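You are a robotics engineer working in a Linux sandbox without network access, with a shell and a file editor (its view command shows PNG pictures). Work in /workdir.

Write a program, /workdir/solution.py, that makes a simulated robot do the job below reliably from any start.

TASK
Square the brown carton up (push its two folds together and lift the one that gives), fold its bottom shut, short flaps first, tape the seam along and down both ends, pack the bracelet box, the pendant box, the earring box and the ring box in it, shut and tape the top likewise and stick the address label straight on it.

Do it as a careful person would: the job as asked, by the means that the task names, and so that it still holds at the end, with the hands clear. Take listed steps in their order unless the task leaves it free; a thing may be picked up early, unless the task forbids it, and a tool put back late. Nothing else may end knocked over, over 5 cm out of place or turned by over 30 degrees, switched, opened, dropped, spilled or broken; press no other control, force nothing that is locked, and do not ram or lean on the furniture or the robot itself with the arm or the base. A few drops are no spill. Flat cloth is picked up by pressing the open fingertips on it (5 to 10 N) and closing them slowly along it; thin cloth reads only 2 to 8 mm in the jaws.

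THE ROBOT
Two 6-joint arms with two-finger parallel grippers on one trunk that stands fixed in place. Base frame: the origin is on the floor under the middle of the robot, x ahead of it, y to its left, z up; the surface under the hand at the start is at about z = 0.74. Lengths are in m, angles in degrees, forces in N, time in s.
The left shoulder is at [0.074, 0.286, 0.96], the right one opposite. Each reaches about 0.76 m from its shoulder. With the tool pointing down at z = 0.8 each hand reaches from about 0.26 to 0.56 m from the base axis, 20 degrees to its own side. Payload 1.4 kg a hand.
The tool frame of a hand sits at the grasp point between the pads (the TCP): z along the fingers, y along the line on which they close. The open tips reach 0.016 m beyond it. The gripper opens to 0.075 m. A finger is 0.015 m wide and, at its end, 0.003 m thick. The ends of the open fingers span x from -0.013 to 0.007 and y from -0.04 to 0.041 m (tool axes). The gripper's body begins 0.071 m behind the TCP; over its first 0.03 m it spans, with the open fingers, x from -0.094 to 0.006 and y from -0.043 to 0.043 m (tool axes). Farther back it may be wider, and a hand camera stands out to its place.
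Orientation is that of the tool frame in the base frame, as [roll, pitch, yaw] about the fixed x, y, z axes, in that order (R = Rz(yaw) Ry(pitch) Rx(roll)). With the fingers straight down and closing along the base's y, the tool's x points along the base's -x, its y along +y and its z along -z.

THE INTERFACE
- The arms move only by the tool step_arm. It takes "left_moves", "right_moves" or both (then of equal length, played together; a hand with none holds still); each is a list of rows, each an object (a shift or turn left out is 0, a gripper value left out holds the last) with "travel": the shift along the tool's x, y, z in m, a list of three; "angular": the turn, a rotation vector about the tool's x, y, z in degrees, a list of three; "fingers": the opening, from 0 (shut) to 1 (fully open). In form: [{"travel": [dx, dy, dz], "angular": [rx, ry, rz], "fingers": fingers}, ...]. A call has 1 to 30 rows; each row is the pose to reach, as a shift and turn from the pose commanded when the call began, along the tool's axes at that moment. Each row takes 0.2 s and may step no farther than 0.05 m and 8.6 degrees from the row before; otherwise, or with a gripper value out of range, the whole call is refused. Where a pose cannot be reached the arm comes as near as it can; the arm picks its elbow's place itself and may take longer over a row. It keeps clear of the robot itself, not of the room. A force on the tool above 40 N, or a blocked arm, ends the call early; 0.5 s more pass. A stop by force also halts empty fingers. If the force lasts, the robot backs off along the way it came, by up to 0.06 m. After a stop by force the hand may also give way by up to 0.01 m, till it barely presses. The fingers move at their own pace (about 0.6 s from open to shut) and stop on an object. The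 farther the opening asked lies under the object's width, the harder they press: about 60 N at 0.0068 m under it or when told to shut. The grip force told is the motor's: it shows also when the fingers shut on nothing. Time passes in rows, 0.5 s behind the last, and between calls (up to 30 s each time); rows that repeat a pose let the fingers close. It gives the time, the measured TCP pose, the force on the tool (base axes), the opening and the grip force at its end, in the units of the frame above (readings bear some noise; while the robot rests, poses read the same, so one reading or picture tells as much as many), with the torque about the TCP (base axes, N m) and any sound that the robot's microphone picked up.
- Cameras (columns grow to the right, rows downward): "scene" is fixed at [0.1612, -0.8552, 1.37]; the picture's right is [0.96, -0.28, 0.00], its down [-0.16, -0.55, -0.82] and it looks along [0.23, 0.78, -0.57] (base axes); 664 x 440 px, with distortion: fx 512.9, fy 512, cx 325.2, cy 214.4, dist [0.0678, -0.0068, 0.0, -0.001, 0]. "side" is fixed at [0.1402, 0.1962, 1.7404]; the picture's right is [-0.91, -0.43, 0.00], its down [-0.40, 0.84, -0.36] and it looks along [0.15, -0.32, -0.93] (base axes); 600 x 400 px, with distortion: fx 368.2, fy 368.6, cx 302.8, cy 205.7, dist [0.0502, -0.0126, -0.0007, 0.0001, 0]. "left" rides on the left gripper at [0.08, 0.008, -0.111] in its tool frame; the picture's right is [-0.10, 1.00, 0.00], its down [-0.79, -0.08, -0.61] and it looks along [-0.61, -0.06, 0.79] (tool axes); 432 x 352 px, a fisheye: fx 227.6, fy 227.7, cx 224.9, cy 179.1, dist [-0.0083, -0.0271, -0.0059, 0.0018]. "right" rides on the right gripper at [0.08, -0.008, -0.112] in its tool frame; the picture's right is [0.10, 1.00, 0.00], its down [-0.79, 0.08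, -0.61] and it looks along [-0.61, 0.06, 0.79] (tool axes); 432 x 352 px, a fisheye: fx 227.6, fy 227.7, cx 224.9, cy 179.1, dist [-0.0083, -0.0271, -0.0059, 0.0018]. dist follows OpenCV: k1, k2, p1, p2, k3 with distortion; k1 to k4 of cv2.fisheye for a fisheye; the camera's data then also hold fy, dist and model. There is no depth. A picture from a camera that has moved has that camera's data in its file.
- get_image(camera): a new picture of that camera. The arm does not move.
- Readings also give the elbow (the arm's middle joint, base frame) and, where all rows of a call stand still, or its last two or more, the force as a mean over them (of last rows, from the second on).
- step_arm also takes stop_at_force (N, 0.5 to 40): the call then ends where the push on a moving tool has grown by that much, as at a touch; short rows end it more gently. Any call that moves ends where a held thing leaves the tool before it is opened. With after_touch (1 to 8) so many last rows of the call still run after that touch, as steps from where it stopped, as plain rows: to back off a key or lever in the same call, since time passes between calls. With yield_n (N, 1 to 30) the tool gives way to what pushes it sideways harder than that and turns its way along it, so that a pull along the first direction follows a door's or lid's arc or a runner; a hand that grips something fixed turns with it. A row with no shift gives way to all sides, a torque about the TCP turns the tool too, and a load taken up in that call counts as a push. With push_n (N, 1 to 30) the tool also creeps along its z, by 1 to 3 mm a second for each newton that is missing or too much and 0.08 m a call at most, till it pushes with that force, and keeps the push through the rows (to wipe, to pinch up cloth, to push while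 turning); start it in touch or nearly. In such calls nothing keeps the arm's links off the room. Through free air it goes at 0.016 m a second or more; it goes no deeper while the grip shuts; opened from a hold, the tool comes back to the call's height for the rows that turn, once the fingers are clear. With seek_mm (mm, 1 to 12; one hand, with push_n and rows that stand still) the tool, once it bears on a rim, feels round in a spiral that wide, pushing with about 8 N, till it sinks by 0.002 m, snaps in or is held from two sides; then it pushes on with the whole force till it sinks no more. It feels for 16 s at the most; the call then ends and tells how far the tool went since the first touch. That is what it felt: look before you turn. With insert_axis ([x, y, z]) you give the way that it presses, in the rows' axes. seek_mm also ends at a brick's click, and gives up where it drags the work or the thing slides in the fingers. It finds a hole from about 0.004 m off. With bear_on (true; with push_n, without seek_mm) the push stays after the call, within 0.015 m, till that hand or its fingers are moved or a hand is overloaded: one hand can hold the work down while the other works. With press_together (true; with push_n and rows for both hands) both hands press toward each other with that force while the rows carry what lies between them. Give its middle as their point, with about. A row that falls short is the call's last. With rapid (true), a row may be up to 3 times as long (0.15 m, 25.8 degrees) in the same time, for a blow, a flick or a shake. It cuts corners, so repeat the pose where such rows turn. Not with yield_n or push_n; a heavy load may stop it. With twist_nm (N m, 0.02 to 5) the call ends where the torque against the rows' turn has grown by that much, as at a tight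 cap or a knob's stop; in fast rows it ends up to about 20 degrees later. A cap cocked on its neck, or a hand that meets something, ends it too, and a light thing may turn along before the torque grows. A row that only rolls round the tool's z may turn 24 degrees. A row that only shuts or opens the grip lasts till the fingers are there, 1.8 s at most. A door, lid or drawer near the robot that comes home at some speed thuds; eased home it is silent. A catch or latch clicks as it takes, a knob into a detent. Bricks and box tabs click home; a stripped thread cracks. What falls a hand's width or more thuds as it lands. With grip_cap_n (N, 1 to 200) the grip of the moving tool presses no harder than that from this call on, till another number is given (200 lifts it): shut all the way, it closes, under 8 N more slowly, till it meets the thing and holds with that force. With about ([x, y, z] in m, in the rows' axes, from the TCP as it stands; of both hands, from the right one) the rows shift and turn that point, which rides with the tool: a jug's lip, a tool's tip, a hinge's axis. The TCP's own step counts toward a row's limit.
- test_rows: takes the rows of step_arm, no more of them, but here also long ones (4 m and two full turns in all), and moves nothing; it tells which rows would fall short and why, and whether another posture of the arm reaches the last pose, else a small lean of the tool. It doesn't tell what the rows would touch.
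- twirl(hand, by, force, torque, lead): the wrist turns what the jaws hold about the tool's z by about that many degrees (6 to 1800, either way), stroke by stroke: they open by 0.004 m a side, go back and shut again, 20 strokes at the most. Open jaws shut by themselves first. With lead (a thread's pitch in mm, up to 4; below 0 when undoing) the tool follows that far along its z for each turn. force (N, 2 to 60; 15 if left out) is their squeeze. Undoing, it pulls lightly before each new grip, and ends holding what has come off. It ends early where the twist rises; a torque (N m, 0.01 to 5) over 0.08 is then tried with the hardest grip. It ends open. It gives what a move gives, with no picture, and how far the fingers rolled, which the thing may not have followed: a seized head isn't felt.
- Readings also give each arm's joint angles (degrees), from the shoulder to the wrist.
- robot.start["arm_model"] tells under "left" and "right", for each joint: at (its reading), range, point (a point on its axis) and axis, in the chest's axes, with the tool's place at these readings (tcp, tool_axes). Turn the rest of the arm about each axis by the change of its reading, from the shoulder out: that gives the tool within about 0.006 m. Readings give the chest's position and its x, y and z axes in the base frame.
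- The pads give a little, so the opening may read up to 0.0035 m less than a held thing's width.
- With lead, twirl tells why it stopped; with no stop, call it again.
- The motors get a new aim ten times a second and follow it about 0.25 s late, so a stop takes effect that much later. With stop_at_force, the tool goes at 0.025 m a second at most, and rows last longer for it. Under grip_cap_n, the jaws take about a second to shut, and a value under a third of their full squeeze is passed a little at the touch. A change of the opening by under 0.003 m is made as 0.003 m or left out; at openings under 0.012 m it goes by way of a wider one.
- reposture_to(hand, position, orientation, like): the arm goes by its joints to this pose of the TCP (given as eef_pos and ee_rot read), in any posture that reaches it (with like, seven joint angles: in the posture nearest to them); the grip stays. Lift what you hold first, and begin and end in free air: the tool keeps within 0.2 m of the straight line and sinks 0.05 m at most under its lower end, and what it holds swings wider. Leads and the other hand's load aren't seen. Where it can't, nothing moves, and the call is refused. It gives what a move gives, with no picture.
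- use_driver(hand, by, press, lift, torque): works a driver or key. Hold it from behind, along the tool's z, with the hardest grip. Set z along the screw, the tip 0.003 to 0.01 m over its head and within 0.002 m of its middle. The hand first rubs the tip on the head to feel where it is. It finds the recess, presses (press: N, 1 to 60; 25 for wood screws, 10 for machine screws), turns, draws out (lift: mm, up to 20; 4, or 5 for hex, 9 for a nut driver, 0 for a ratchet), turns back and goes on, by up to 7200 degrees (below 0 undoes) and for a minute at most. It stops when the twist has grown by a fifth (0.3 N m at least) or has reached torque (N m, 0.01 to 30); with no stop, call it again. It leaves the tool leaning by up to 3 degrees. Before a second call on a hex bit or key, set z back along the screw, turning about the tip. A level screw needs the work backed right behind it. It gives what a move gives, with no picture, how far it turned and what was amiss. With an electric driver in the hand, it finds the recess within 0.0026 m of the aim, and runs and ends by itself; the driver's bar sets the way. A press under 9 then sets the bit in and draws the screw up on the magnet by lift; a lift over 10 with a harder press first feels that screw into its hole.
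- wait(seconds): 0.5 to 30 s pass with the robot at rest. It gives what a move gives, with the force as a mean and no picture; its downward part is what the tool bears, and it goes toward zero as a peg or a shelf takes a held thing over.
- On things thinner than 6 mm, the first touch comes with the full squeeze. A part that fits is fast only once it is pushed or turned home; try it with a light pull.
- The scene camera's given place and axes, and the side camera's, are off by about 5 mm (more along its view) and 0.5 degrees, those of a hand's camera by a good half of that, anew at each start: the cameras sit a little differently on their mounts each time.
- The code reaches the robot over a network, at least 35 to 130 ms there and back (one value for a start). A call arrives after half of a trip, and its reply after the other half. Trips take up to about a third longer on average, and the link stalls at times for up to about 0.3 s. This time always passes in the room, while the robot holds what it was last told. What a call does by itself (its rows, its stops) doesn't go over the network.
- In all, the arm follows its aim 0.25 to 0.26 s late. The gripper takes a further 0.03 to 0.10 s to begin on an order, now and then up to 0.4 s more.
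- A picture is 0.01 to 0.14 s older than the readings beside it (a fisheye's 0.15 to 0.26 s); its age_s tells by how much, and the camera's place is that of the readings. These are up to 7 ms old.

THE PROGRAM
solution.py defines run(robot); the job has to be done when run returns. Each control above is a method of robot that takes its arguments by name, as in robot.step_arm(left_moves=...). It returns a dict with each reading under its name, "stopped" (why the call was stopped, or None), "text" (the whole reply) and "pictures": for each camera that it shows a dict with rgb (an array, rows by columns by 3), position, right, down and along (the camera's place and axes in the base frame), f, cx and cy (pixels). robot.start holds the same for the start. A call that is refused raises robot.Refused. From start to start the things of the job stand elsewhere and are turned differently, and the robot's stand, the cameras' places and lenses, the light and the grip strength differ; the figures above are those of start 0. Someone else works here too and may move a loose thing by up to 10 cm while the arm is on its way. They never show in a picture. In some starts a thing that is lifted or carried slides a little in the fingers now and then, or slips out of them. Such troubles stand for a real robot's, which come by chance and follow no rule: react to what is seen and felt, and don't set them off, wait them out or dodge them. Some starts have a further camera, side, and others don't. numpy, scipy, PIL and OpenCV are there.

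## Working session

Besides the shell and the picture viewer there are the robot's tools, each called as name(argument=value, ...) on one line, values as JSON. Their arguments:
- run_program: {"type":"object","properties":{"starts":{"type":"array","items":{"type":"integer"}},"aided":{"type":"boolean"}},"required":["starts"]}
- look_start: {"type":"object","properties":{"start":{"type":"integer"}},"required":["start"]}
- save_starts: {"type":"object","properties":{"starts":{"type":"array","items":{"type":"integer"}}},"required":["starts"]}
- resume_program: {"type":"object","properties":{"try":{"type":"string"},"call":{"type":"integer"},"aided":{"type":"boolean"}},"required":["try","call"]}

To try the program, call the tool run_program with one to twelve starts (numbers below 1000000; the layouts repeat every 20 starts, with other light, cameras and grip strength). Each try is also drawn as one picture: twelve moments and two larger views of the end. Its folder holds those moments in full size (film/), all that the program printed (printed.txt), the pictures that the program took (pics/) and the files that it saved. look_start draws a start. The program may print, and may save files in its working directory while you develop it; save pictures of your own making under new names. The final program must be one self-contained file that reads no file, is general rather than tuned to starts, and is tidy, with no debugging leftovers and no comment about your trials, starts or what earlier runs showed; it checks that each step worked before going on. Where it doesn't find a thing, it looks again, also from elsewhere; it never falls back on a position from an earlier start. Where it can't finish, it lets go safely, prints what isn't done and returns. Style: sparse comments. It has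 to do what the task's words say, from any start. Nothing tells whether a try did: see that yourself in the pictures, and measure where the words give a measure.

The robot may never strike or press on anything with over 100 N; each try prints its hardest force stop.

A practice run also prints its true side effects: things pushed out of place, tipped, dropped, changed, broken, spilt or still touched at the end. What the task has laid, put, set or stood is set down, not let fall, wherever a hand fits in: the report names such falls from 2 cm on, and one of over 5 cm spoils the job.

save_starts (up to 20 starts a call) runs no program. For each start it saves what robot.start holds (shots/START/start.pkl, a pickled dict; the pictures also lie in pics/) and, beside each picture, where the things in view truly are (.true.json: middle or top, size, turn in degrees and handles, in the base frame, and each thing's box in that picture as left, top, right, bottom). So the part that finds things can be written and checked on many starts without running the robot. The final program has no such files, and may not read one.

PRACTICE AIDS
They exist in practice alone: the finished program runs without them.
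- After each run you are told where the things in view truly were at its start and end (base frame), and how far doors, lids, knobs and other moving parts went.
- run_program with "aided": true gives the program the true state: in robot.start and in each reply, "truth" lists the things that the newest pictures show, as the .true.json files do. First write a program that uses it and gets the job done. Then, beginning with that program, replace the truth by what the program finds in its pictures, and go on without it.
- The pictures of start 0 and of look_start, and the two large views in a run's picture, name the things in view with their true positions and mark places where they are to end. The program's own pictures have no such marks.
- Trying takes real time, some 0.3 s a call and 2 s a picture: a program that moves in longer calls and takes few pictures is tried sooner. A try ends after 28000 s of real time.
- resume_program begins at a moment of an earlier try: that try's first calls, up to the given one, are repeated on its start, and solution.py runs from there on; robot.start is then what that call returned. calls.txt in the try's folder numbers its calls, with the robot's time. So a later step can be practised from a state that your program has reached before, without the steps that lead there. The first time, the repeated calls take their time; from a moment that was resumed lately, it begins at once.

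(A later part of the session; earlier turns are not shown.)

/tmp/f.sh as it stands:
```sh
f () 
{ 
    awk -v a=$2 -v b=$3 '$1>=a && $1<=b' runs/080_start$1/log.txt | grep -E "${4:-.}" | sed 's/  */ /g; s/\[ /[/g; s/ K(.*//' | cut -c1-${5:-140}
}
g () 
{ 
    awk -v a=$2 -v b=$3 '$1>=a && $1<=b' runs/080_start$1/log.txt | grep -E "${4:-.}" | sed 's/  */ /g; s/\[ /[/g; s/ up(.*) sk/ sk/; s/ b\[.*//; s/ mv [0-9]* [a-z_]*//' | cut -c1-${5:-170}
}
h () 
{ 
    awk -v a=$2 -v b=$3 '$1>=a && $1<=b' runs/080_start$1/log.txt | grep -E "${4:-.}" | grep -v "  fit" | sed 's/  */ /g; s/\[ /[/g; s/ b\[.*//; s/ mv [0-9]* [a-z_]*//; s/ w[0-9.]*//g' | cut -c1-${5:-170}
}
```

```bash
cd /workdir; cat src/arms.py src/room.py src/seeing.py src/bench.py
```

```text
class Arms:
    """Moves the hands by true poses, making up for the joints' offsets, friction and softness."""

    def __init__(self, robot):
        self.robot, self.reply = robot, robot.start
        start = robot.start
        self.kin = {h: Kinematics(start['arm_model'][h], vec(*start['chest position'])) for h in HANDS}
        self.offset = {h: np.zeros(6) for h in HANDS}
        self.mount = {h: inv(self.read(h)) @ View(start['pictures'][h]).T for h in HANDS}
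        self.fixed = {c: View(p).T for c, p in start['pictures'].items() if c not in HANDS}
        self.given = {**self.mount, **self.fixed}
        self.drag = {h: DRAG.copy() for h in HANDS}
        self.heading = {h: np.zeros(6) for h in HANDS}
        self.load, self.tip = dict.fromkeys(HANDS, (0.0, Z)), dict.fromkeys(HANDS, 0.016 * Z)
        self.sent, self.aim, self.push, self.trim, self.heard = {}, {}, {}, {}, []
        for hand in HANDS:
            self.rest(hand)

    def rest(self, hand):
        self.sent[hand] = self.read(hand)
        self.aim[hand] = self.joints(hand)
        self.push[hand] = np.zeros(6)
        self.trim[hand] = np.zeros(6)

    def read(self, hand):
        R = Rot.from_euler('xyz', self.reply[hand + '_ee_rot'], degrees=True).as_matrix()
        return frame(R, self.reply[hand + '_eef_pos'] + self.kin[hand].base)

    def motors(self, hand):
        return np.array(self.reply[hand + '_joint angles'])[Kinematics.JOINTS]

    def joints(self, hand):
        return self.motors(hand) + self.offset[hand] - PLAY * self.heading[hand]

    def pose(self, hand):
        return self.kin[hand].forward(self.joints(hand))

    def told(self, hand):
        return self.kin[hand].forward(self.aim[hand])

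    def width(self, hand):
        return self.reply[hand + '_grip_width']

    def holds(self, hand, thickness):
        return max(0.001, thickness - 0.006) < self.width(hand) < thickness + 0.005

    def look(self, camera):
        view = View(self.robot.get_image(camera=camera)['pictures'][camera])
        view.name, view.readings = camera, {h: (self.joints(h) - self.offset[h], self.width(h)) for h in HANDS}
        return self.placed(view)

    def placed(self, view):
        """The view with its camera and the arms where the present calibration puts them."""
        view.hands = {h: (q + self.offset[h], opening) for h, (q, opening) in view.readings.items()}
        name = view.name
        view.T = self.kin[name].forward(view.hands[name][0]) @ self.mount[name] if name in HANDS else self.fixed[name]
        return view

    def adjust(self, hand, offset, base, mount):
        shift = base - self.kin[hand].base
        self.kin[hand].move(shift)
        self.sent[hand], self.aim[hand] = shifted(self.sent[hand], shift), self.aim[hand] + offset - self.offset[hand]
        self.offset[hand], self.mount[hand] = offset, mount

    def resync(self, hand):
        """Makes the commanded pose known again after a stop; the hand has to be in free air."""
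        T = self.read(hand)
        self.reply = self.robot.reposture_to(hand=hand, position=self.reply[hand + '_eef_pos'],
                                             orientation=self.reply[hand + '_ee_rot'], like=self.reply[hand + '_joint angles'])
        self.rest(hand)
        self.sent[hand] = T

    def wait(self, seconds=0.5):
        self.reply = self.robot.wait(seconds=seconds)

    def solve(self, hand, goal):
        return self.kin[hand].solve(goal, self.offset[hand])

    def nearest(self, hand, goal):
        """Joint angles for a pose; at the joints' limits its turn is given up to keep the working tip in place."""
        kin, tip, q = self.kin[hand], frame(p=self.tip[hand]), self.solve(hand, goal)[0]
        low, high = (kin.limits + (1, -1)).T + self.offset[hand]
        if (q < low).any() or (q > high).any():
            miss = lambda q: twist(kin.forward(q) @ tip, goal @ tip) * (1500, 1500, 1500, 1, 1, 1)
            q = least_squares(miss, np.clip(q, low + 0.01, high - 0.01), bounds=(low, high), max_nfev=10).x
        require(close(kin.forward(q) @ tip, goal @ tip, 0.01, 15), f'the {hand} arm cannot reach that far')
        return q

    def commands(self, hand, path, push):
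        """For each point of a joint path: the point, the joints' headings and the pose to ask of the motors."""
        kin, heading, reached, out = self.kin[hand], self.heading[hand], self.joints(hand), []
        for i, q in enumerate(path):
            moving = np.abs(q - reached) > 0.15
            heading, reached = np.where(moving, np.sign(q - reached), heading), np.where(moving, q, reached)
            self.trim[hand] = self.trim[hand] * np.exp(-np.abs(q - (path[i - 1] if i else self.aim[hand])).max() / 25)
            wrench = self.push[hand] + (push - self.push[hand]) * (i + 1) / len(path)
            T, J = kin.jacobian(q)
            weight, centre = self.load[hand]
            wrench = wrench + weight * np.r_[Z, np.cross(T[:3, :3] @ centre, Z)]
            motor = q - self.offset[hand] + self.trim[hand] + np.degrees(J.T @ wrench / STIFFNESS)
            motor += heading * (PLAY + np.where(heading > 0, *self.drag[hand]))
            out.append((q, heading, kin.forward(np.clip(motor, kin.limits[:, 0] + 0.5, kin.limits[:, 1] - 0.5))))
        self.push[hand] = push
        return out

    def play(self, paths, fingers=None, push=None, **options):
        """Runs lists of joint angles, one a row, while the force or wrench that a hand exerts changes to push."""
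        n = max(len(p) for p in paths.values())
        push = {h: np.r_[push[h], 0, 0, 0][:6] if push and h in push else self.push[h] for h in paths}
        plan = {h: self.commands(h, p + p[-1:] * (n - len(p)), push[h]) for h, p in paths.items()}
        rows, last = [], dict(self.sent)
        for i in range(n):
            parts = 1 + int(max(max(apart(last[h], plan[h][i][2]) / vec(0.048, 8.2)) for h in paths))
            rows += [{h: (*plan[h][i][:2], blend(last[h], plan[h][i][2], (k + 1) / parts)) for h in paths}
                     for k in range(parts)]
            last = {h: plan[h][i][2] for h in paths}
        while rows:
            count = len(rows) if len(rows) <= 30 else min(30, len(rows) - 6)
            count = next((i for i in range(1, count) for h in paths if apart(self.sent[h], rows[i][h][2])[1] > 160), count)
            now, rows = rows[:count], rows[count:]
            moves = {}
            for hand in paths:
                steps = [inv(self.sent[hand]) @ row[hand][2] for row in now]
                moves[hand + '_moves'] = [{'travel': D[:3, 3].tolist(), 'angular': rotvec(D[:3, :3]).tolist()}
                                          for D in steps]
                if fingers and hand in fingers:
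                    moves[hand + '_moves'][0]['fingers'] = float(np.clip(fingers[hand] / 0.075, 0, 1))
            self.reply = self.robot.step_arm(**moves, **options)
            self.heard += [line for line in self.reply['text'].splitlines() if line.startswith('heard')]
            for hand in paths:
                self.aim[hand], self.heading[hand], self.sent[hand] = now[-1][hand]
            stop = self.reply['stopped'] or next((k for k in self.reply if 'out of reach' in k), None)
            if stop:
                for hand in paths:
                    self.rest(hand)
                raise Failed(stop)

    def learn(self, hand, rate=0.25):
        """Refines the joints' friction from where a move through free air has ended."""
        error = np.clip((self.aim[hand] - self.joints(hand)) * self.heading[hand], -0.6, 0.6)
        self.drag[hand] += rate * error * np.array([self.heading[hand] > 0, self.heading[hand] < 0])

    def correct(self, *hands):
        """Carries what the last move through free air fell short by into the following moves."""
        for hand in hands:
            self.trim[hand] = self.trim[hand] + 0.8 * np.clip(self.aim[hand] - self.joints(hand), -2, 2)

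    def settle(self, *hands, within=0.003):
        """Brings hands in free air nearer to where they were told to be."""
        for _ in range(3):
            off = [h for h in hands if apart(self.pose(h), self.told(h))[0] > within]
            if off:
                self.correct(*off)
                self.play({h: [self.aim[h]] * 2 for h in off})

    def go(self, speed=0.2, spin=35.0, fingers=None, hold=0, **options):
        """Moves one or both hands through waypoints, side by side, at speed (m/s) and spin (deg/s)."""
        ways = {h: options.pop(h) for h in HANDS if h in options}
        ways = {h: [self.told(h)] + (list(w) if isinstance(w, list) else [w]) for h, w in ways.items()}
        legs = max(len(w) for w in ways.values()) - 1
        ways = {h: w + w[-1:] * (legs + 1 - len(w)) for h, w in ways.items()}
        cost = [max(max(apart(w[i], w[i + 1]) / vec(speed, spin)) for w in ways.values()) / 0.2 + 1e-6
                for i in range(legs)]
        ends = np.r_[0, np.cumsum(cost)]
        marks = np.interp(np.linspace(0, ends[-1], int(np.ceil(ends[-1])) + 1)[1:], ends, np.arange(legs + 1))
        index = np.minimum(marks.astype(int), legs - 1)
        paths = {}
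        for hand, w in ways.items():
            path = [self.nearest(hand, blend(w[i], w[i + 1], s - i)) for i, s in zip(index, marks)]
            paths[hand] = path + path[-1:] * hold
        if fingers is not None and not isinstance(fingers, dict):
            fingers = dict.fromkeys(ways, fingers)
        self.play(paths, fingers, **options)

    def swing(self, rate=40.0, fingers=None, hold=0, **goals):
        """Moves straight in joint space to joint angles, or through a list of them."""
        paths = {}
        for hand, way in goals.items():
            path = [self.aim[hand]]
            for q in way if isinstance(way, list) else [way]:
                n = 1 + int(np.abs((q - path[-1]) * vec(1.3, 1.3, 1, 1, 1, 0.8)).max() / rate / 0.2)
                path += list(np.linspace(path[-1], q, n + 1)[1:])
            paths[hand] = path[1:] + path[-1:] * hold
        if fingers is not None and not isinstance(fingers, dict):
            fingers = dict.fromkeys(goals, fingers)
        self.play(paths, fingers)

    def grip(self, hand, opening, most=200):
        self.play({hand: [self.aim[hand]] * (1 if most == 200 else 5)}, {hand: opening}, grip_cap_n=most)

    def press(self, **forces):
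        """Changes the downward force (N) of hands that stay where they are."""
        self.play({h: [self.aim[h]] * 3 for h in forces}, push={h: -f * Z for h, f in forces.items()})

PLATFORM = solid(frame(p=(-0.04, 0, 0.43)), 0.43, 1.0, 0.89)
TABLETOP = solid(frame(p=(0.6, 0, TABLE - 0.05)), 1.0, 2.0, 0.1)
SKINS = {w: skin(hand_shape(w)) for w in (0.0, 0.03, 0.055, 0.075)}
PARKS = dict(left=[vec(-27, -5, 108, 77, 63, -18), vec(-78, -28, 110, 76, 48, -90)],
             right=[vec(-25, -12, 82, 72, 64, -80), vec(-80, -30, 118, 66, 46, -92)])


def hand_skin(opening, behind=-1.0):
    pts = SKINS[min(SKINS, key=lambda w: abs(w - opening))]
    return pts[pts[:, 2] < -behind]


def arm_balls(links):
    """Centres of balls, 0.04 in radius, along the forearm and round the wrist."""
    forearm = [links[..., 2, :] + s * (links[..., 3, :] - links[..., 2, :]) for s in (0, 0.25, 0.5, 0.75)]
    return np.concatenate([np.stack(forearm, -2), links[..., 3:, :]], -2)


def other(hand):
    return HANDS[1 - HANDS.index(hand)]


def leeway(slack):
    """Degrees left to the nearest joint limit, counted as room (m); a few too many can be made up for."""
    return np.interp(slack, (-100, -8, -7, 0, 25), (-0.4, -0.01, -0.0039, 0, 0.1))


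def choose(options, gaps, what, cost=0.0):
    """The option that leaves the most room (m), less its cost."""
    gaps = np.asarray(gaps)
    require((gaps > -0.004).any(), f'there is no room to {what}')
    return options[int(np.argmax(np.where(gaps > -0.004, gaps - cost, -1)))]


def easiest(room, poses, free, what, opening=0.03):
    """Of some paths for either hand, which leave free room at the carton, the one that leaves the most room in all."""
    poses, free = poses[free > 0], free[free > 0]
    require(len(poses), f'there is no room to {what}')
    gaps = [np.minimum(room.ease(hand, poses, opening, room.solids('carton')).min(1), free) for hand in HANDS]
    return choose([{hand: poses[g.argmax()]} for hand, g in zip(HANDS, gaps)], [g.max() for g in gaps], what)


class Room:
    """What is known to stand where, and ways for the arms between it."""

    def __init__(self, arms):
        self.arms, self.things, self.held = arms, {}, {}
        self.load = dict.fromkeys(HANDS, np.zeros((0, 3)))
        work = block(np.linspace(0.3, 0.53, 5), np.linspace(-0.35, 0.2, 8), (0.75, 0.9))
        hidden = lambda hand, q: sum(hits(T[:3, 3], work, self.arm(hand, q)).mean() for T in arms.fixed.values())
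        self.parking = {h: far if hidden(h, far) < hidden(h, near) - 0.12 else near for h, (near, far) in PARKS.items()}

    def solids(self, *skip):
        return [s for name, thing in self.things.items() if name not in skip for s in thing.bulk()]

    def attach(self, hand, thing, grip):
        """Notes that a hand holds a thing; grip is the tool's pose seen from it."""
        self.things.pop(thing.name, None)
        self.held[hand], self.load[hand] = (thing, grip), at(inv(grip), skin(thing.extent()))

    def detach(self, hand):
        """Notes that what a hand held now lies on the table under it."""
        thing, grip = self.held.pop(hand)
        T = self.arms.pose(hand) @ inv(grip)
        self.things[thing.name] = thing.moved(on_table(*T[:2, 3], yaw_of(T)))
        self.load[hand], self.arms.load[hand], self.arms.tip[hand] = np.zeros((0, 3)), (0.0, Z), 0.016 * Z

    def arm(self, hand, q=None, opening=None):
        """Blocks round an arm and what it holds."""
        T, links = self.arms.kin[hand].posed(self.arms.aim[hand] if q is None else q)
        pieces = hand_shape(self.arms.width(hand) if opening is None else opening)
        blocks = [around(T, p) for p in pieces + [self.load[hand]] if len(p)]
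        for i, j in ((0, 1), (2, 3), (3, 4), (4, 5)):
            link = links[j] - links[i]
            blocks.append(solid(tool((links[i] + links[j]) / 2, link, Y + 0.3 * X), 0.07, 0.07, np.linalg.norm(link) + 0.07))
        return blocks

    def gaps(self, hand, q, opening, solids, work=(), behind=0.02):
        """Room (m) at joint angles: to limits, robot, solids, and, but for the fingertips, to table and work."""
        kin = self.arms.kin[hand]
        T, links = kin.posed(q)
        motors = q - self.arms.offset[hand]
        slack = np.minimum(motors - kin.limits[:, 0], kin.limits[:, 1] - motors).min(-1)
        whole, rest = np.vstack([hand_skin(opening), self.load[hand]]), hand_skin(opening, behind)
        return np.min([leeway(slack), gap_to(carried(T, whole), solids).min(-1),
                       gap_to(carried(kin.posed(motors)[0], hand_skin(opening)) - kin.base, [PLATFORM]).min(-1) + 0.005,
                       gap_to(carried(T, rest), [TABLETOP, *work]).min(-1),
< truncated lines 282-361 >
....tints:
        view.tints[name] = np.clip(TINTS[name](*view.colours.transpose(2, 0, 1)), 0, 1).astype(np.float32)
    return view.tints[name]


def tint_at(views, name, pts):
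    """The mean tint, over views and the last axis of some points; hidden ones count for little."""
    values = np.concatenate([pixels(tint(view, name), view.project(pts)) for view in views], -1)
    return np.nansum(values, -1) / (np.isfinite(values).sum(-1) + 0.2 * pts.shape[-2])


def hits(eye, pts, solids):
    """Whether the rays from eye through some points meet any of some blocks."""
    met = np.zeros(pts.shape[:-1], bool)
    for T, half in solids:
        origin, ray = at(T, eye), (pts - eye) @ T[:3, :3].T + 1e-12
        a, b = (-half - origin) / ray, (half - origin) / ray
        met |= np.minimum(a, b).max(-1).clip(0) < np.maximum(a, b).min(-1)
    return met


class Outline:
    """Points along the edges of a thing's blocks."""

    def __init__(self, thing, inset=0.0):
        parts, rows = thing.shape(*thing.settings), []
        step = np.clip(np.ptp(thing.corners(), axis=0).max() / 25, 0.004, 0.01)
        for i, (_, size) in enumerate(parts):
            for axis in np.flatnonzero(size > step):
                ticks, n = [(-0.5, 0.5)] * 3, int(size[axis] / step)
                ticks[axis] = (np.arange(n) + 0.5) / n - 0.5
                rows += [(i, axis, *p) for p in block(*ticks) * np.maximum(size - 2 * inset, 0)]
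        rows = np.array(rows)
        self.owner, self.axis, self.local = rows[:, 0].astype(int), rows[:, 1].astype(int), rows[:, 2:]

    def placed(self, thing):
        """The points, their edges' directions and the blocks, for the thing as it lies."""
        parts = [(thing.T @ P, size) for P, size in thing.shape(*thing.settings)]
        poses = np.array([P for P, _ in parts])
        pts = carried(poses[self.owner], self.local[:, None])[:, 0]
        return pts, poses[self.owner, :3, self.axis], [solid(P, *size) for P, size in parts]


def inside_points(thing):
    pts = Outline(thing, 0.007).placed(thing.moved(np.eye(4)))[0]
    pts = pts[np.unique(np.round(pts / (0.012, 0.012, 0.06)), axis=0, return_index=True)[1]]
    return pts[np.random.default_rng(0).permutation(len(pts))[:40]]


def contour(view, pts, dirs, solids, others):
    """Which edge points lie on the silhouette, clear of other things, and their outward normals in the picture."""
    eye = view.T[:3, 3]
    aside = np.cross(pts - eye, dirs)
    aside /= np.linalg.norm(aside, axis=1, keepdims=True) + 1e-12
    inside = hits(eye, pts + aside * vec(-0.006, -0.0008, 0.0008, 0.006)[:, None, None], solids).astype(int)
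    outward = vec(1, 1, -1, -1) @ inside / 2
    keep = np.flatnonzero(np.abs(outward) == 1)
    keep = keep[~hits(eye, pts[keep], [(T, half + 0.004) for T, half in others])]
    px = view.project(pts[keep])
    along = view.project(pts[keep] + 0.001 * dirs[keep]) - px
    normals = along[:, ::-1] * (-1, 1) / (np.linalg.norm(along, axis=1, keepdims=True) + 1e-12)
    out = view.project(pts[keep] + 0.001 * (outward[:, None] * aside)[keep]) - px
    return keep, normals * np.sign((normals * out).sum(1, keepdims=True))


def fit(thing, views, others, pivot=None):
    """The thing shifted and turned in the xy plane of pivot, and set, so that its silhouettes match the pictures.

    It is given the share of its edges that were found, how much of its colour shows, and a doubt (m) about its place."""
    pivot = thing.T if pivot is None else pivot
    outline, spread = Outline(thing), vec(0.03, 0.03, 20, *thing.spread)
    n = len(spread)

    def varied(x):
        d = x[:n] * spread
        return thing.moved(pivot @ frame(turn(Z, d[2]), (d[0], d[1], 0)) @ inv(pivot) @ thing.T, thing.settings + d[3:])

    x = np.zeros(n + 2 * len(views))
    for reach in (0.022, 0.014, 0.008, 0.005, 0.004):
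        pts, dirs, solids = outline.placed(varied(x))
        nudged = np.array([outline.placed(varied(x + 0.02 * e))[0] for e in np.eye(n, len(x))])
        rows = [np.zeros((0, len(x) + 3))]
        for j, view in enumerate(views):
            keep, normals = contour(view, pts, dirs, solids, others)
            image, px = tint(view, thing.name), view.project(pts[keep])
            shown = np.isfinite([pixels(image, px + s * normals) for s in (-4, 0, 4)]).all(0)
            if shown.sum() < 6:
                continue
            keep, normals, px = keep[shown], normals[shown], px[shown]
            scale = view.f[0] / np.median(np.linalg.norm(pts[keep] - view.T[:3, 3], axis=1))
            slack, own = view.doubt * np.hypot(0.001 * scale, 0.003 * view.f[0]), slice(n + 2 * j, n + 2 * j + 2)
            J = np.zeros((len(keep), len(x)))
            J[:, :n], J[:, own] = ((view.project(nudged[:, keep]) - px) * normals).sum(-1).T / 0.02, slack * normals
            px = px + slack * x[own]
            found, strength = find_edges(image, px, normals, max(3, round(reach * scale)))
            noise = max(0.8, 0.001 * scale)
            weight = (strength > 0.18) * min(1, 30 / len(keep))
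            rows.append(np.column_stack([J / noise, ((found - px) * normals).sum(1) / noise, weight, strength > 0.18]))
        rows = np.vstack(rows)
        J, (miss, weight, strong), step = rows[:, :-3], rows[:, -3:].T, np.zeros(len(x))
        for width in np.geomspace(500 * reach, max(1.2, 120 * reach), 5):
            weighted = J.T * weight / (1 + ((miss - J @ step) / width) ** 2)
            information = weighted @ J + np.eye(len(x))
            step = np.linalg.solve(information, weighted @ miss - x)
        x = x + step
    found = varied(x)
    found.share = strong @ (np.abs(miss - J @ step) < 2) / (len(miss) + 6) - 0.01 * np.mean(x ** 2)
    found.colour = tint_at(views, thing.name, at(found.T, inside_points(found)))
    lever = np.ptp(thing.corners(), axis=0).max() / 2
    found.doubt = np.sqrt(np.diag(np.linalg.inv(information))[:3] @ (spread[:3] * (1, 1, np.radians(lever))) ** 2)
    return found


def hunt(thing, views, spots, count=3):
    """The likeliest few poses of a thing, of those at some spots, by its colour there and round it."""
    inner = inside_points(thing)
    low, high = thing.corners().min(0) - 0.014, thing.corners().max(0) + 0.014
    outer = block(*np.linspace(low[:2], high[:2], 5).T, (low[2] + 0.014,))
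    outer = outer[((outer[:, :2] == low[:2]) | (outer[:, :2] == high[:2])).any(1)]
    core = tint_at(views, thing.name, spots[:, None] + block((-0.013, 0.013), (-0.013, 0.013), (inner[:, 2].mean(),)))
    spots = spots[core >= 0.6 * core.max()]
    spots = spots[::1 + len(spots) // 500]
    poses = np.array([[frame(turn(Z, yaw_of(thing.T) + a)) for a in thing.turns]] * len(spots))
    poses[..., :3, 3] = spots[:, None]
    poses = poses.reshape(-1, 4, 4)
    scores = tint_at(views, thing.name, carried(poses, inner)) - 0.8 * tint_at(views, thing.name, carried(poses, outer))
    likely = []
    for _ in range(count):
        T = poses[scores.argmax()]
        likely.append(thing.moved(T))
        near = np.linalg.norm(poses[:, :3, 3] - T[:3, 3], axis=1) < 0.035
        scores[near & (np.abs(poses[:, :3, 0] @ T[:3, 0]) > 0.85)] = -1
    return likely
def sure(thing):
    return thing.share > thing.least and thing.colour > 0.35 and thing.doubt < 0.006


def merit(thing):
    return thing.share + 0.7 * thing.colour


class Bench(Room):
    """A room that is kept up to date from pictures."""

    def __init__(self, arms):
        super().__init__(arms)
        self.table_colours, self.latest, self.stations = {}, {}, {}
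        self.middle = vec(0.45, -0.15)

    def develop(self, view):
        usual = self.table_colours.get(view.name, vec(-0.01, -0.09, 4.8))
        view.colours, self.table_colours[view.name] = colours(view, robot_mask(self.arms, view), usual)
        view.tints = {}
        return view

    def pictures(self, *hands, every=False):
        """Views from the fixed cameras and those of some hands, which count most; new ones only if time has passed."""
        views, now = [], self.arms.reply['time']
        for camera in [*self.arms.fixed, *HANDS] if every else ['scene', *hands] if hands else self.arms.fixed:
            if self.latest.get(camera, (None,))[0] != now:
                self.latest[camera] = now, self.develop(self.arms.look(camera))
            views.append(self.latest[camera][1])
            views[-1].doubt = 0.6 if camera in hands else 1.5
        return views

    def map_table(self, views):
        """Finds the table's top by its front and left edges; beyond the others the floor may have its colour."""
        covered = gap_to(GRID + 0.005 * Z, self.solids()) < 0.012
        top = ndimage.binary_fill_holes(ndimage.binary_closing((tint_at(views, 'table', GRID[:, :, None]) > 0.45) | covered))
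        front = GRID[1 + np.argmin(np.cumsum(top[:30, 45:95].mean(1) - 0.5)), 0, 0]
        left = GRID[0, 76 + np.argmin(np.cumsum(0.5 - top[25:45, 76:].mean(0))), 1]
        self.middle = vec(max(front, GRID[covered][:, 0].max() - TOP[0]), left) + TOP * (0.5, -0.5)

    def inside(self, pts):
        """How far points lie inside the table's edges."""
        return (TOP / 2 - np.abs(pts[..., :2] - self.middle)).min(-1)

    def hiding(self, name):
        """Blocks that may hide the named thing."""
        held = [s for hand, (thing, grip) in self.held.items() if thing.name != name
                for s in thing.moved(self.arms.pose(hand) @ inv(grip)).bulk()]
        return held + self.solids(name, *['feeder'] * (name == 'label'), *['label'] * (name == 'carton'))

    def search(self, guesses, views, radius=2.0):
        """The best match for any of some guesses at one thing, within radius of where they put it."""
        others, spots = self.hiding(guesses[0].name), GRID[self.inside(GRID) > -0.05]
        spots = spots[gap_to(spots + 0.005 * Z, others) > 0.01]
        for guess in list(guesses):
            near = spots[np.linalg.norm(spots - guess.T[:3, 3], axis=1) < radius]
            guesses = [*guesses, *(hunt(guess, views, near) if len(near) else ())]
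        return max((fit(guess, views, others) for guess in guesses), key=merit)

    def vantages(self, hand, pts, count, seed=0):
        """Varied postures, well above the table, from which a hand's camera sees some points."""
        arms, middle = self.arms, pts.mean(0)
        view = View(arms.robot.start['pictures'][hand])
        view.name, view.hands, view.T = hand, {hand: (None, 0.075)}, arms.mount[hand]
        shown = np.pad(~robot_mask(arms, view)[15:-15, 15:-15], 15)
        bearing = np.degrees(np.arctan2(*(middle - arms.kin[hand].points[0])[1::-1])) * arms.kin[hand].axes[0, 2]
        q = np.random.default_rng(seed).uniform((bearing - 35, -5, 50, 15, 50, -85), (bearing + 15, 55, 120, 82, 130, 85), (3000, 6))
        corners = carried(arms.kin[hand].posed(q)[0], np.vstack(hand_shape(0.075)))
        low, high = corners.min(1), corners.max(1)
        q = q[(np.abs(low[:, 2] - 0.922 - 0.3 * (middle[2] - TABLE)) < 0.047) & (low[:, 0] > 0.17) & (high[:, 0] < min(middle[0] + 0.17, 0.64))]
        q = q[self.gaps(hand, q, 0.075, self.solids() + self.arm(other(hand))) > 0.02]
        if not len(q):
            return []
        cameras = arms.kin[hand].posed(q)[0] @ arms.mount[hand]
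        seen = pixels(shown, view.project(carried(np.linalg.inv(cameras), pts), np.eye(4))).mean(1)
        pool = q[np.argsort(0.5 * np.linalg.norm(cameras[:, :3, 3] - middle, axis=1) - seen)[:max(count, len(q) // 5)]]
        chosen = [pool[0]]
        for _ in range(count - 1):
            gap = np.min([np.linalg.norm((pool - q) / vec(15, 20, 25, 20, 20, 50), axis=1) for q in chosen], axis=0)
            chosen.append(pool[gap.argmax()])
        return sorted(chosen, key=lambda q: q[5])

    def look_round(self, pts, seed):
        """Views of some points from new places, and then with the arms out of the way."""
        views, free = [], [hand for hand in HANDS if hand not in self.held]
        self.park(free)
        for hand in free:
            for q in self.vantages(hand, pts, 2, seed):
                self.travel(hand, q)
                views.append(self.develop(self.arms.look(hand)))
            self.park([hand])
        return views + self.pictures(every=True)

    def glimpse(self, name, *hands):
        """Whether a thing is about where and as it is believed to be; the belief is refined if so."""
        for every in (False, True):
            found = fit(self.things[name], self.pictures(*hands, every=every), self.hiding(name))
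            if sure(found) and (every or found.share > 0.75 and found.doubt < 0.003):
                self.things[name] = found
                return True
        return False

    def see(self, name, *hands, instead=()):
        """Finds a thing where it is believed to be, else nearby or as one of instead, else from other viewpoints."""
        guesses = [self.things[name], *instead]
        if self.glimpse(name, *hands) and self.things[name].share > 0.75:
            return self.things[name]
        found = self.search(guesses, self.pictures(*hands, every=True), 0.13)
        for seed, pts in enumerate((at(guesses[0].T, cuboid((0.2, 0.2, 0))), GRID[15:50:8, 15:105:10].reshape(-1, 3))):
            if not sure(found):
                found = self.search(guesses, self.look_round(pts, seed))
        require(sure(found), f'the {name} cannot be found')
        self.things[name] = found
        return found

    def approach(self, name, plan, opening):
        """Goes to the first poses of the paths that plan gives for a thing, looks again, and follows it if it has moved."""
        arms = self.arms
        for tries in range(4):
            planned = self.things[name]
            paths = plan(planned)
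            self.park([hand for hand in HANDS if hand not in paths and hand not in self.held])
            for hand, path in paths.items():
                self.travel(hand, path[0], None if hand in self.held else opening)
            arms.settle(*paths)
            there = {hand: arms.told(hand) for hand in paths}
            seen = self.see(name, *paths)
            still = close(seen.T, planned.T, 0.015, 7) and all(close(arms.told(h), T, 0.002, 1) for h, T in there.items())
            paths = {hand: seen.T @ inv(planned.T) @ np.array(path) for hand, path in paths.items()}
            if still and all(arms.solve(hand, path[1:])[1].min(initial=0) > -4 - 2 * tries for hand, path in paths.items()):
                return seen, {hand: list(path) for hand, path in paths.items()}
        raise Failed(f'the {name} does not stay where it was seen')

    def seen_grip(self, hand):
        """How a hand is seen to hold its thing, which may have slid or turned between the pads."""
        (thing, grip), T = self.held[hand], self.arms.pose(hand)
        found = fit(thing.moved(T @ inv(grip)), self.pictures(hand), [], T @ frame(turn(X, 90)))
        return inv(found.T) @ T if sure(found) else grip
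```

```bash
cd /workdir; cat src/x_batch.py; sed -n 1,227p src/dev.py | cut -c1-170
```

```text
RESCUE = False


def run(robot):
    faulthandler.dump_traceback_later(6000, exit=True)
    start = dict(robot.start)
    if round(start['left_eef_pos'][0] * 1e4) % 2:
        start['pictures'] = {k: v for k, v in start['pictures'].items() if k != 'side'}
    log('cameras', list(start['pictures']))
    steps(Bench(Arms(Counted(robot, start))))
import builtins, faulthandler, glob, os, pickle, sys, time, traceback
np.set_printoptions(precision=3, suppress=True, linewidth=220)
_LOG = open('log.txt', 'a', buffering=1)
NOW = dict(t=0.0, truth={}, M=np.eye(4), room=None)
WALLS = ('front', 'right', 'back', 'left')
TRUE_NAMES = {'tape gun': 'red tape gun', 'label': 'address label'}
TASKS = set('''take_stock survey find_flat look_round take put relay clear stow pack drag make_room prise_open let_go overfold square stand_up
 tip_over pinch_flap bend fold_pair slide take_gun return_gun move_gun shut_long_flaps hold_aside up_the_wall along_the_top down_and_cut tape
 peel stick put_label back_off recover'''.split())


def log(*a):
    builtins.print(f"{NOW['t']:.0f}", *a, file=_LOG)


def print(*a):
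    log('PRINT', *a)
    builtins.print(f"[{NOW['t']:.0f}]", *a)


def where():
    f = sys._getframe(1)
    while f and f.f_code.co_name not in TASKS:
        f = f.f_back
    return f.f_code.co_name if f else '?'


def mm(v):
    return '(' + ','.join(f'{1000 * x:.0f}' for x in v) + ')'


class Counted:
    def __init__(self, robot, start, calls=0):
        self._r, self.calls, self.start, self.Refused = robot, calls, start, robot.Refused

    def __getattr__(self, name):
        f = getattr(self._r, name)

        def g(**kw):
            self.calls += 1
            r = f(**kw)
            NOW['t'] = r.get('time', NOW['t'])
            if r.get('truth'):
                fresh = {t['name'].replace('brown carton ', ''): t for t in r['truth']}
                NOW['truth'] = {**NOW['truth'], **fresh} if name == 'get_image' else fresh
            if name != 'get_image':
                odd = [l for l in r['text'].split('\n') if l.strip() and not l.startswith(('time', 'left_', 'right_', 'chest', 'left joints', 'right joints', 'truth', 'st
                if odd: log('   TEXT', self.calls, ' / '.join(odd)[:260])
            return r
        return g


def carton_truth():
    T = NOW['truth']
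    skew = T['right wall']['now'] if 'right wall' in T else T['left wall']['now'] if 'left wall' in T else 180 - T['back wall']['now']
    f = {e: [T.get(f'{w} {e} flap', {}).get('now', np.nan) for w in WALLS] for e in ('bottom', 'top')}
    P = plates(skew, np.nan_to_num(f['bottom']), np.nan_to_num(f['top']))
    M = {f'{w} {part}': P[3 * k + j][0] for k, w in enumerate(WALLS) for j, part in enumerate(('wall', 'bottom flap', 'top flap'))}
    M['brown carton'] = M['front wall']
    names = [n for n in M if n in T]
    assert len(names) > 2
    a, b = np.array([M[n][:3, 3] for n in names]), np.array([T[n]['centre'] for n in names])
    R = Rot.align_vectors(b - b.mean(0), a - a.mean(0))[0].as_matrix()
    F = frame(R, b.mean(0) - R @ a.mean(0))
    return F, skew, f


def carton_text():
    try:
        F, skew, f = carton_truth()
    except Exception:
        return ''
    K = NOW['M'] @ F @ frame(p=(0.07 * np.cos(np.radians(skew)), 0, 0.0035 + 0.07 * np.sin(np.radians(skew))))
    a = lambda v: ','.join('-' if np.isnan(x) else f'{x:.0f}' for x in v)
    return f"K{mm(K[:3, 3] - TABLE * Z)} yaw{yaw_of(K):.0f} up({a(np.degrees(np.arcsin(K[2, :2])))}) sk{skew:.0f} b[{a(f['bottom'])}] t[{a(f['top'])}]"


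def error_of(thing):
    """Shift and turn from the belief to the truth, and a text."""
    try:
        if thing.name == 'carton':
            F, skew, f = carton_truth()
            F = NOW['M'] @ F
            c = at(F, (0.07 * np.cos(np.radians(skew)), 0, 0.0035 + 0.07 * np.sin(np.radians(skew))))
            mine = at(thing.T, (0.07 * np.cos(np.radians(thing.settings[0])) * isinstance(thing, Lying), 0, 0))
            if isinstance(thing, Lying) and skew < 75:
                c, mine = F[:3, 3], thing.T[:3, 3]
            wrong = isinstance(thing, Lying) == (abs(F[2, 1]) > 0.7)
            return (c - mine) * (1, 1, 0), wrap(yaw_of(F) - yaw_of(thing.T), 180), ('POSTURE ' if wrong else '') + carton_text()
        t = NOW['truth'][TRUE_NAMES.get(thing.name, thing.name)]
        yaw = t['yaw'] + 90 * (t['size'][1] > t['size'][0]) + yaw_of(NOW['M'])
        return (at(NOW['M'], t['centre']) - thing.T[:3, 3]) * (1, 1, 0), wrap(yaw - yaw_of(thing.T), 90 if thing.name == 'ring box' else 180), f"z{t['centre'][2]} tilt{t[
    except Exception:
        return None


def thing_text(t):
    e = error_of(t)
    return (f"{t.name[:4]} {type(t).__name__[:2]}{mm(t.T[:2, 3])} {yaw_of(t.T):.0f} {t.settings.round().astype(int).tolist() or ''} "
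            f"s{getattr(t, 'share', 0):.2f} c{getattr(t, 'colour', 0):.2f} d{1000 * getattr(t, 'doubt', 0):.1f}" + (f" ERR{mm(e[0][:2])} {e[1]:.1f} {e[2]}" if e else ''))


def slim(view):
    v = copy(view); v.rgb = v.colours = None; v.tints = {}
    return v.__dict__


def pack_thing(t):
    return type(t).__name__, t.__dict__


def unpack_thing(p):
    t = object.__new__(globals()[p[0]]); t.__dict__.update(p[1]); return t


_look, _play, _choose, _fit, _see, _glimpse, _survey, _attempt, _seen_grip = (Arms.look, Arms.play, choose, fit, Bench.see, Bench.glimpse, survey, attempt, Bench.seen_gri
FITS = open('fits.pkl', 'ab')


def look(self, camera):
    view = _look(self, camera); view.call = self.robot.calls
    return view


def play(self, paths, fingers=None, push=None, **o):
    try:
        _play(self, paths, fingers, push, **o)
    finally:
        log('  mv', self.robot.calls, where(), *[f"{h[0]}{mm(self.pose(h)[:3, 3] - TABLE * Z)} lag{mm(self.pose(h)[:3, 3] - self.told(h)[:3, 3])} {apart(self.pose(h), sel
             f"F{np.round(self.reply[h + '_ft_force']).astype(int).tolist()} w{1000 * self.width(h):.1f}".replace(', ', ',') for h in paths], carton_text())


def choose(options, gaps, what, cost=0.0):
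    m = np.max(gaps) if len(gaps) else -1
    if m < 0.004: log('TIGHT', what, f'{1000 * m:.0f}')
    return _choose(options, gaps, what, cost)


def fit(thing, views, others, pivot=None):
    found = _fit(thing, views, others, pivot)
    pickle.dump((NOW['t'], where(), pack_thing(thing), [slim(v) for v in views], others, pivot, pack_thing(found), error_of(found), NOW['truth'], NOW['M']), FITS); FITS.f
    log('    fit', ''.join(v.name[:2] for v in views)[:10], thing_text(found))
    return found


def rescue(self, name):
    e = error_of(self.things[name])
    if e and not e[2].startswith('POSTURE') and (np.linalg.norm(e[0]) > 0.015 or abs(e[1]) > 8):
        log('BAD', where(), thing_text(self.things[name]))
        T = self.things[name].T
        if RESCUE: self.things[name] = self.things[name].moved(frame(turn(Z, e[1]) @ T[:3, :3], T[:3, 3] + e[0]))


def see(self, name, *hands, instead=()):
    try:
        _see(self, name, *hands, instead=instead)
    except Failed as e:
        log('BAD', where(), e)
        if not RESCUE or error_of(self.things[name]) is None: raise
    log(' see', where(), thing_text(self.things[name]))
    rescue(self, name)
    return self.things[name]


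def seen_grip(self, hand):
    g = _seen_grip(self, hand); D = inv(self.held[hand][1]) @ g
    log(' grip', where(), mm(D[:3, 3]), rotvec(D[:3, :3]).round(0))
    return g


def survey(room):
    views = _survey(room)
    log('CAL', *[room.arms.offset[h].round(1) for h in HANDS], thing_text(room.things['carton']))
    keep, NOW['truth'] = NOW['truth'], {t['name'].replace('brown carton ', ''): t for t in room.arms.robot.start.get('truth', [])}
    with suppress(Exception):
        F = carton_truth()[0]
        D = twist(room.things['carton'].T, on_table(*F[:2, 3], yaw_of(F)))
        log('CAL bias', mm(D[:3]), f'{wrap(D[5], 180):.1f}')
        if np.abs(D[:3]).max() < 0.03:
            NOW['M'] = room.things['carton'].T @ inv(on_table(*F[:2, 3], yaw_of(F) + 180 * round(D[5] / 180)))
        pickle.dump((NOW['sightings'], F, room.things['carton'].T, room.arms.robot.start['arm_model'], room.arms.given), open('sightings.pkl', 'wb'))
    NOW['truth'] = keep
    return views


def calibrate(arms, sightings, flat, _calibrate=calibrate):
    NOW['sightings'] = sightings
    return _calibrate(arms, sightings, flat)


def checkpoint(room, name):
    A = room.arms
    a = {k: v for k, v in A.__dict__.items() if k not in ('robot', 'kin')}; a['bases'] = {h: A.kin[h].base for h in HANDS}
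    r = {k: v for k, v in room.__dict__.items() if k not in ('arms', 'latest', 'things', 'held')}
    pickle.dump((a, r, [pack_thing(t) for t in room.things.values()], {h: (pack_thing(t), g) for h, (t, g) in room.held.items()},
                 A.robot.start, A.robot.calls, NOW['M'], NOW['truth'], NOW['step']), open(f'ck_{A.robot.calls}.pkl', 'wb'))
    log('==', name, 'call', A.robot.calls, f'cpu {time.process_time():.0f}', carton_text())


def restore(robot, run, call):
    a, r, things, held, start, calls, NOW['M'], NOW['truth'], step = pickle.load(open(glob.glob(f'/workdir/runs/{run}*/ck_{call}.pkl')[0], 'rb'))
    room = Bench(Arms(Counted(robot, start, calls)))
    room.arms.__dict__.update(a); [room.arms.kin[h].move(b) for h, b in a.get('bases', {}).items()]; room.__dict__.update(r)
    room.things = {t.name: t for t in map(unpack_thing, things)}
    room.held = {h: (unpack_thing(t), g) for h, (t, g) in held.items()}
    return room, step


def attempt(room, step, *arguments, **k):
    checkpoint(room, step.__name__ + ' ' + ' '.join(str(a) for a in arguments if isinstance(a, (str, int))))
    return _attempt(room, step, *arguments, **k)


Arms.look, Arms.play, Bench.see, Bench.seen_grip = look, play, see, seen_grip


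def steps(room, first=0, last=99):
    try:
        for NOW['step'], (name, step) in list(enumerate(STEPS))[first:last]:
            step(room)
        print('DONE', NOW['step'])
    except Failed as trouble:
        print('STOPPED in', name, '-', trouble)
    except Exception:
        print(traceback.format_exc()[-900:])
    room.arms.wait()
    checkpoint(room, 'end')
```

```bash
cd /workdir; sed -n 72,142p src/room.py; sed -n 1,14p src/seeing.py; sed -n 1,133p src/things.py | grep -n "class Standing" -A42
```

```text
        blocks = [around(T, p) for p in pieces + [self.load[hand]] if len(p)]
        for i, j in ((0, 1), (2, 3), (3, 4), (4, 5)):
            link = links[j] - links[i]
            blocks.append(solid(tool((links[i] + links[j]) / 2, link, Y + 0.3 * X), 0.07, 0.07, np.linalg.norm(link) + 0.07))
        return blocks

    def gaps(self, hand, q, opening, solids, work=(), behind=0.02):
        """Room (m) at joint angles: to limits, robot, solids, and, but for the fingertips, to table and work."""
        kin = self.arms.kin[hand]
        T, links = kin.posed(q)
        motors = q - self.arms.offset[hand]
        slack = np.minimum(motors - kin.limits[:, 0], kin.limits[:, 1] - motors).min(-1)
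        whole, rest = np.vstack([hand_skin(opening), self.load[hand]]), hand_skin(opening, behind)
        return np.min([leeway(slack), gap_to(carried(T, whole), solids).min(-1),
                       gap_to(carried(kin.posed(motors)[0], hand_skin(opening)) - kin.base, [PLATFORM]).min(-1) + 0.005,
                       gap_to(carried(T, rest), [TABLETOP, *work]).min(-1),
                       gap_to(arm_balls(links), [TABLETOP, *solids, *work], 0.1).min(-1) - 0.04,
                       gap_to(arm_balls(links), [PLATFORM], 0.1).min(-1) - 0.025], axis=0)

    def ease(self, hand, T, opening, solids, work=(), behind=0.02):
        """As gaps, for poses; those out of reach are not looked into."""
        q, slack = self.arms.solve(hand, T)
        gap, near = leeway(slack), slack > -7
        gap[near] = np.minimum(gap[near], self.gaps(hand, q[near], opening, solids, work, behind))
        return gap

    def route(self, hand, goal, opening, margin=0.035):
        """Joint angles to pass on a short way to goal that keeps off everything."""
        arms, start = self.arms, self.arms.aim[hand]
        solids = self.solids() + self.arm(other(hand)) + [TABLETOP]
        ends = arms.kin[hand].posed(np.array([start, goal]))[0]
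        moves = [(up * Z - back * T[:3, 2], T) for T in ends for up, back in ((0.05, 0), (0.12, 0), (0.2, 0), (0, 0.05), (0.06, 0.08))]
        near, slack = arms.solve(hand, np.array([shifted(T, d) for d, T in moves]))
        rng = np.random.default_rng(0)
        mix = rng.uniform(0, 1, (120, 1)) * (goal - start) + start + rng.normal(0, 1, (120, 6)) * (12, 14, 14, 20, 12, 12) - (0, 15, 0, 10, 0, 0)
        nodes = np.vstack([near[slack > 1], PARKS[hand][0], mix])
        nodes = np.vstack([start, goal, nodes[self.gaps(hand, nodes, opening, solids) > 0.01][:45]])
        weight = vec(1.3, 1.3, 1, 0.7, 0.7, 0.4)
        cost = np.linalg.norm((nodes[:, None] - nodes) * weight, axis=-1) + 8
        tight = np.minimum(self.gaps(hand, nodes[:2], opening, solids), margin) - 0.003
        known = {}
        for _ in range(250):
            before = dijkstra(cost, indices=1, return_predecessors=True)[1]
            way = [0]
            for _ in nodes:
                if way[-1] != 1:
                    way.append(before[way[-1]])
            fresh = [(i, j) for i, j in zip(way, way[1:]) if (min(i, j), max(i, j)) not in known]
            if not fresh:
                break
            for i, j in fresh:
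                q = np.linspace(nodes[i], nodes[j], 3 + int(cost[i, j] / 4))
                away = np.linalg.norm((q[:, None] - nodes[:2]) * weight, axis=-1)
                short = np.minimum(margin, (tight + away / 1500).min(1)) - self.gaps(hand, q, opening, solids)
                known[min(i, j), max(i, j)] = short.max()
                cost[i, j] = cost[j, i] = cost[i, j] + 20000 * max(short.max(), 0)
        worst = max(known.get((min(i, j), max(i, j)), 1.0) for i, j in zip(way, way[1:]))
        require(worst < margin - 0.005, f'the {hand} arm finds no free way')
        return list(nodes[way[1:]])

    def travel(self, hand, goal, fingers=None, rate=45.0):
        """Takes an arm through free air to a pose or to joint angles."""
        arms = self.arms
        q = goal if goal.ndim == 1 else arms.nearest(hand, goal)
        opening = max(arms.width(hand), fingers or 0)
        arms.swing(rate, fingers, hold=1, **{hand: self.route(hand, q, opening)})

    def park(self, hands=HANDS):
        for hand in hands:
            if np.abs(self.arms.aim[hand] - self.parking[hand]).max() > 3:
                self.travel(hand, self.parking[hand], rate=55)
GRID = np.stack(np.meshgrid(np.arange(0.1, 0.78, 0.01), np.arange(-0.76, 0.48, 0.01), TABLE, indexing='ij'), -1)[:, :, 0]


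def pixels(image, px):
    """Nearest pixels; those outside the picture count as hidden."""
    u, v = (np.clip(np.round(px[..., i]), 0, image.shape[1 - i] - 1).astype(int) for i in (0, 1))
    return image[v, u]


def colours(view, hidden, table):
    """Redness, blueness and lightness of each pixel against the table's, and the table's colour in this picture."""
    r, g, b = np.log(cv2.GaussianBlur(view.rgb.astype(np.float32), (0, 0), 0.7) + 8).transpose(2, 0, 1)
    image = np.dstack([r - g, b - g, g])
    image[hidden] = image[[0, -1]] = image[:, [0, -1]] = np.nan
67:class Standing(Thing):
68-    """The carton, mouth up, on its open lower flaps (HIGH) or on its taped bottom (LOW)."""
69-    spread = (3, 4, 4, 4, 4)
70-
71-    def __init__(self, T, height, folds=(0, 0, 0, 0)):
72-        super().__init__('carton', T, [90, *folds])
73-        self.height = height
74-
75-    def shape(self, skew, *folds):
76-        middle = vec(0, 0, BOARD) + turn(Y, -skew) @ X * WIDE / 2
77-        upright = frame(turn(X, -90), (0, 0, self.height - 0.048)) @ frame(p=-middle)
78-        return [(upright @ P, size) for P, size in plates(skew, folds, [90 * (self.height == LOW)] * 4)]
79-
80-    @property
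81-    def mouth(self):
82-        return self.T @ frame(p=self.height * Z)
83-
84-    @property
85-    def folds(self):
86-        return self.settings[1:]
87-
88-    def folded(self, angles):
89-        return self.moved(self.T, [self.settings[0]] + [angles.get(k, a) for k, a in enumerate(self.folds)])
90-
91-
92-class Box(Thing):
93-    turns = range(-90, 90, 15)
94-
95-    def __init__(self, name, T, size):
96-        super().__init__(name, T)
97-        self.size = vec(*size)
98-
99-    def shape(self):
100-        shown = 0.002 if self.name == 'earring box' else self.size[2]  # its sides look like the table
101-        return [(frame(p=(0, 0, self.size[2] - shown / 2)), vec(*self.size[:2], shown))]
102-
103-
104-class Gun(Thing):
105-    turns, least = range(-180, 180, 15), 0.4
106-
107-    def shape(self):
108-        """Its red parts: the roll's hub and the handle."""
109-        hub = [(frame(turn(Z, a), (0.033, 0.0075, 0.054)), vec(0.0725, 0.0194, 0.002)) for a in range(0, 180, 30)]
```

```bash
cd /workdir; source /tmp/f.sh; for s in 21 22 23 25 27 29 31 32 34 36 38 39; do echo "--- $s"; grep -E "PRINT|BAD|cameras" runs/080_start$s/log.txt | cut -c1-130; done
```

```text
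--- 21
0 cameras ['scene', 'right', 'left']
383 PRINT square: the earring box does not stay where it was seen
566 PRINT square: the earring box does not stay where it was seen
750 PRINT square: the earring box does not stay where it was seen
758 PRINT STOPPED in square the carton up - the earring box does not stay where it was seen
--- 22
0 cameras ['scene', 'right', 'left']
1012 PRINT fold_pair: the short flaps do not go in
1417 PRINT DONE 12
--- 23
0 cameras ['scene', 'right', 'left', 'side']
876 PRINT pack: the ring box was missed
1360 PRINT DONE 12
--- 25
0 cameras ['scene', 'right', 'left', 'side']
445 PRINT tape: the tape does not take
500 PRINT tape: stopped in row 8 (right hand): the held thing left the tool; the commanded pose is now the measured one
513 PRINT tape: there is no room to take the tape gun
521 PRINT STOPPED in tape the bottom - there is no room to take the tape gun
--- 27
0 cameras ['scene', 'right', 'left', 'side']
146 PRINT square: the earring box was missed
179 PRINT square: stopped in row 4 (right hand): the force on the tool passed its limit at 40 N (the readings are from after the s
213 PRINT square: stopped in row 3 (right hand): the force on the tool passed its limit at 40 N (the readings are from after the s
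230 PRINT STOPPED in square the carton up - stopped in row 3 (right hand): the force on the tool passed its limit at 40 N (the rea
--- 29
0 cameras ['scene', 'right', 'left']
116 PRINT square: the bracelet box was missed
144 PRINT square: there is no room to move the bracelet box
181 PRINT square: the bracelet box was missed
196 PRINT STOPPED in square the carton up - the bracelet box was missed
--- 31
0 cameras ['scene', 'right', 'left', 'side']
554 PRINT tape: the tape does not take
754 PRINT tape: the tape has not stuck all the way
1612 PRINT DONE 12
--- 32
0 cameras ['scene', 'right', 'left', 'side']
119 PRINT square: stopped in row 6 (right hand): the held thing left the tool; the commanded pose is now the measured one
497 PRINT tape: stopped in row 10 (right hand): the held thing left the tool; the commanded pose is now the measured one
1050 PRINT bend: the flap does not fold
1398 PRINT DONE 12
--- 34
0 cameras ['scene', 'right', 'left', 'side']
1073 PRINT bend: stopped in row 6 (right hand): the force on the tool passed its limit at 43 N (the readings are from after the st
1118 PRINT bend: stopped in row 6 (right hand): the force on the tool passed its limit at 42 N (the readings are from after the st
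1174 PRINT bend: the flap does not fold
1190 PRINT STOPPED in fold the top shut - the flap does not fold
--- 36
0 cameras ['scene', 'right', 'left', 'side']
301 PRINT stand_up: the flap was missed
563 PRINT tape: the tape does not take
671 BAD shut_long_flaps the carton cannot be found
671 PRINT tape: the carton cannot be found
774 BAD shut_long_flaps the carton cannot be found
774 PRINT tape: the carton cannot be found
810 PRINT STOPPED in tape the bottom - the carton cannot be found
--- 38
0 cameras ['scene', 'right', 'left', 'side']
106 PRINT square: the bracelet box was missed
870 PRINT pack: the earring box has slid in the fingers
912 PRINT pack: the earring box has slid in the fingers
953 PRINT pack: the earring box has slid in the fingers
993 PRINT pack: the earring box has slid in the fingers
1014 PRINT STOPPED in pack the earring box - the earring box has slid in the fingers
--- 39
0 cameras ['scene', 'right', 'left']
574 PRINT tape: the tape has not stuck all the way
1235 PRINT fold_pair: the short flaps do not go in
1544 PRINT tape: stopped in row 7 (right hand): the held thing left the tool; the commanded pose is now the measured one
1817 PRINT DONE 12
```

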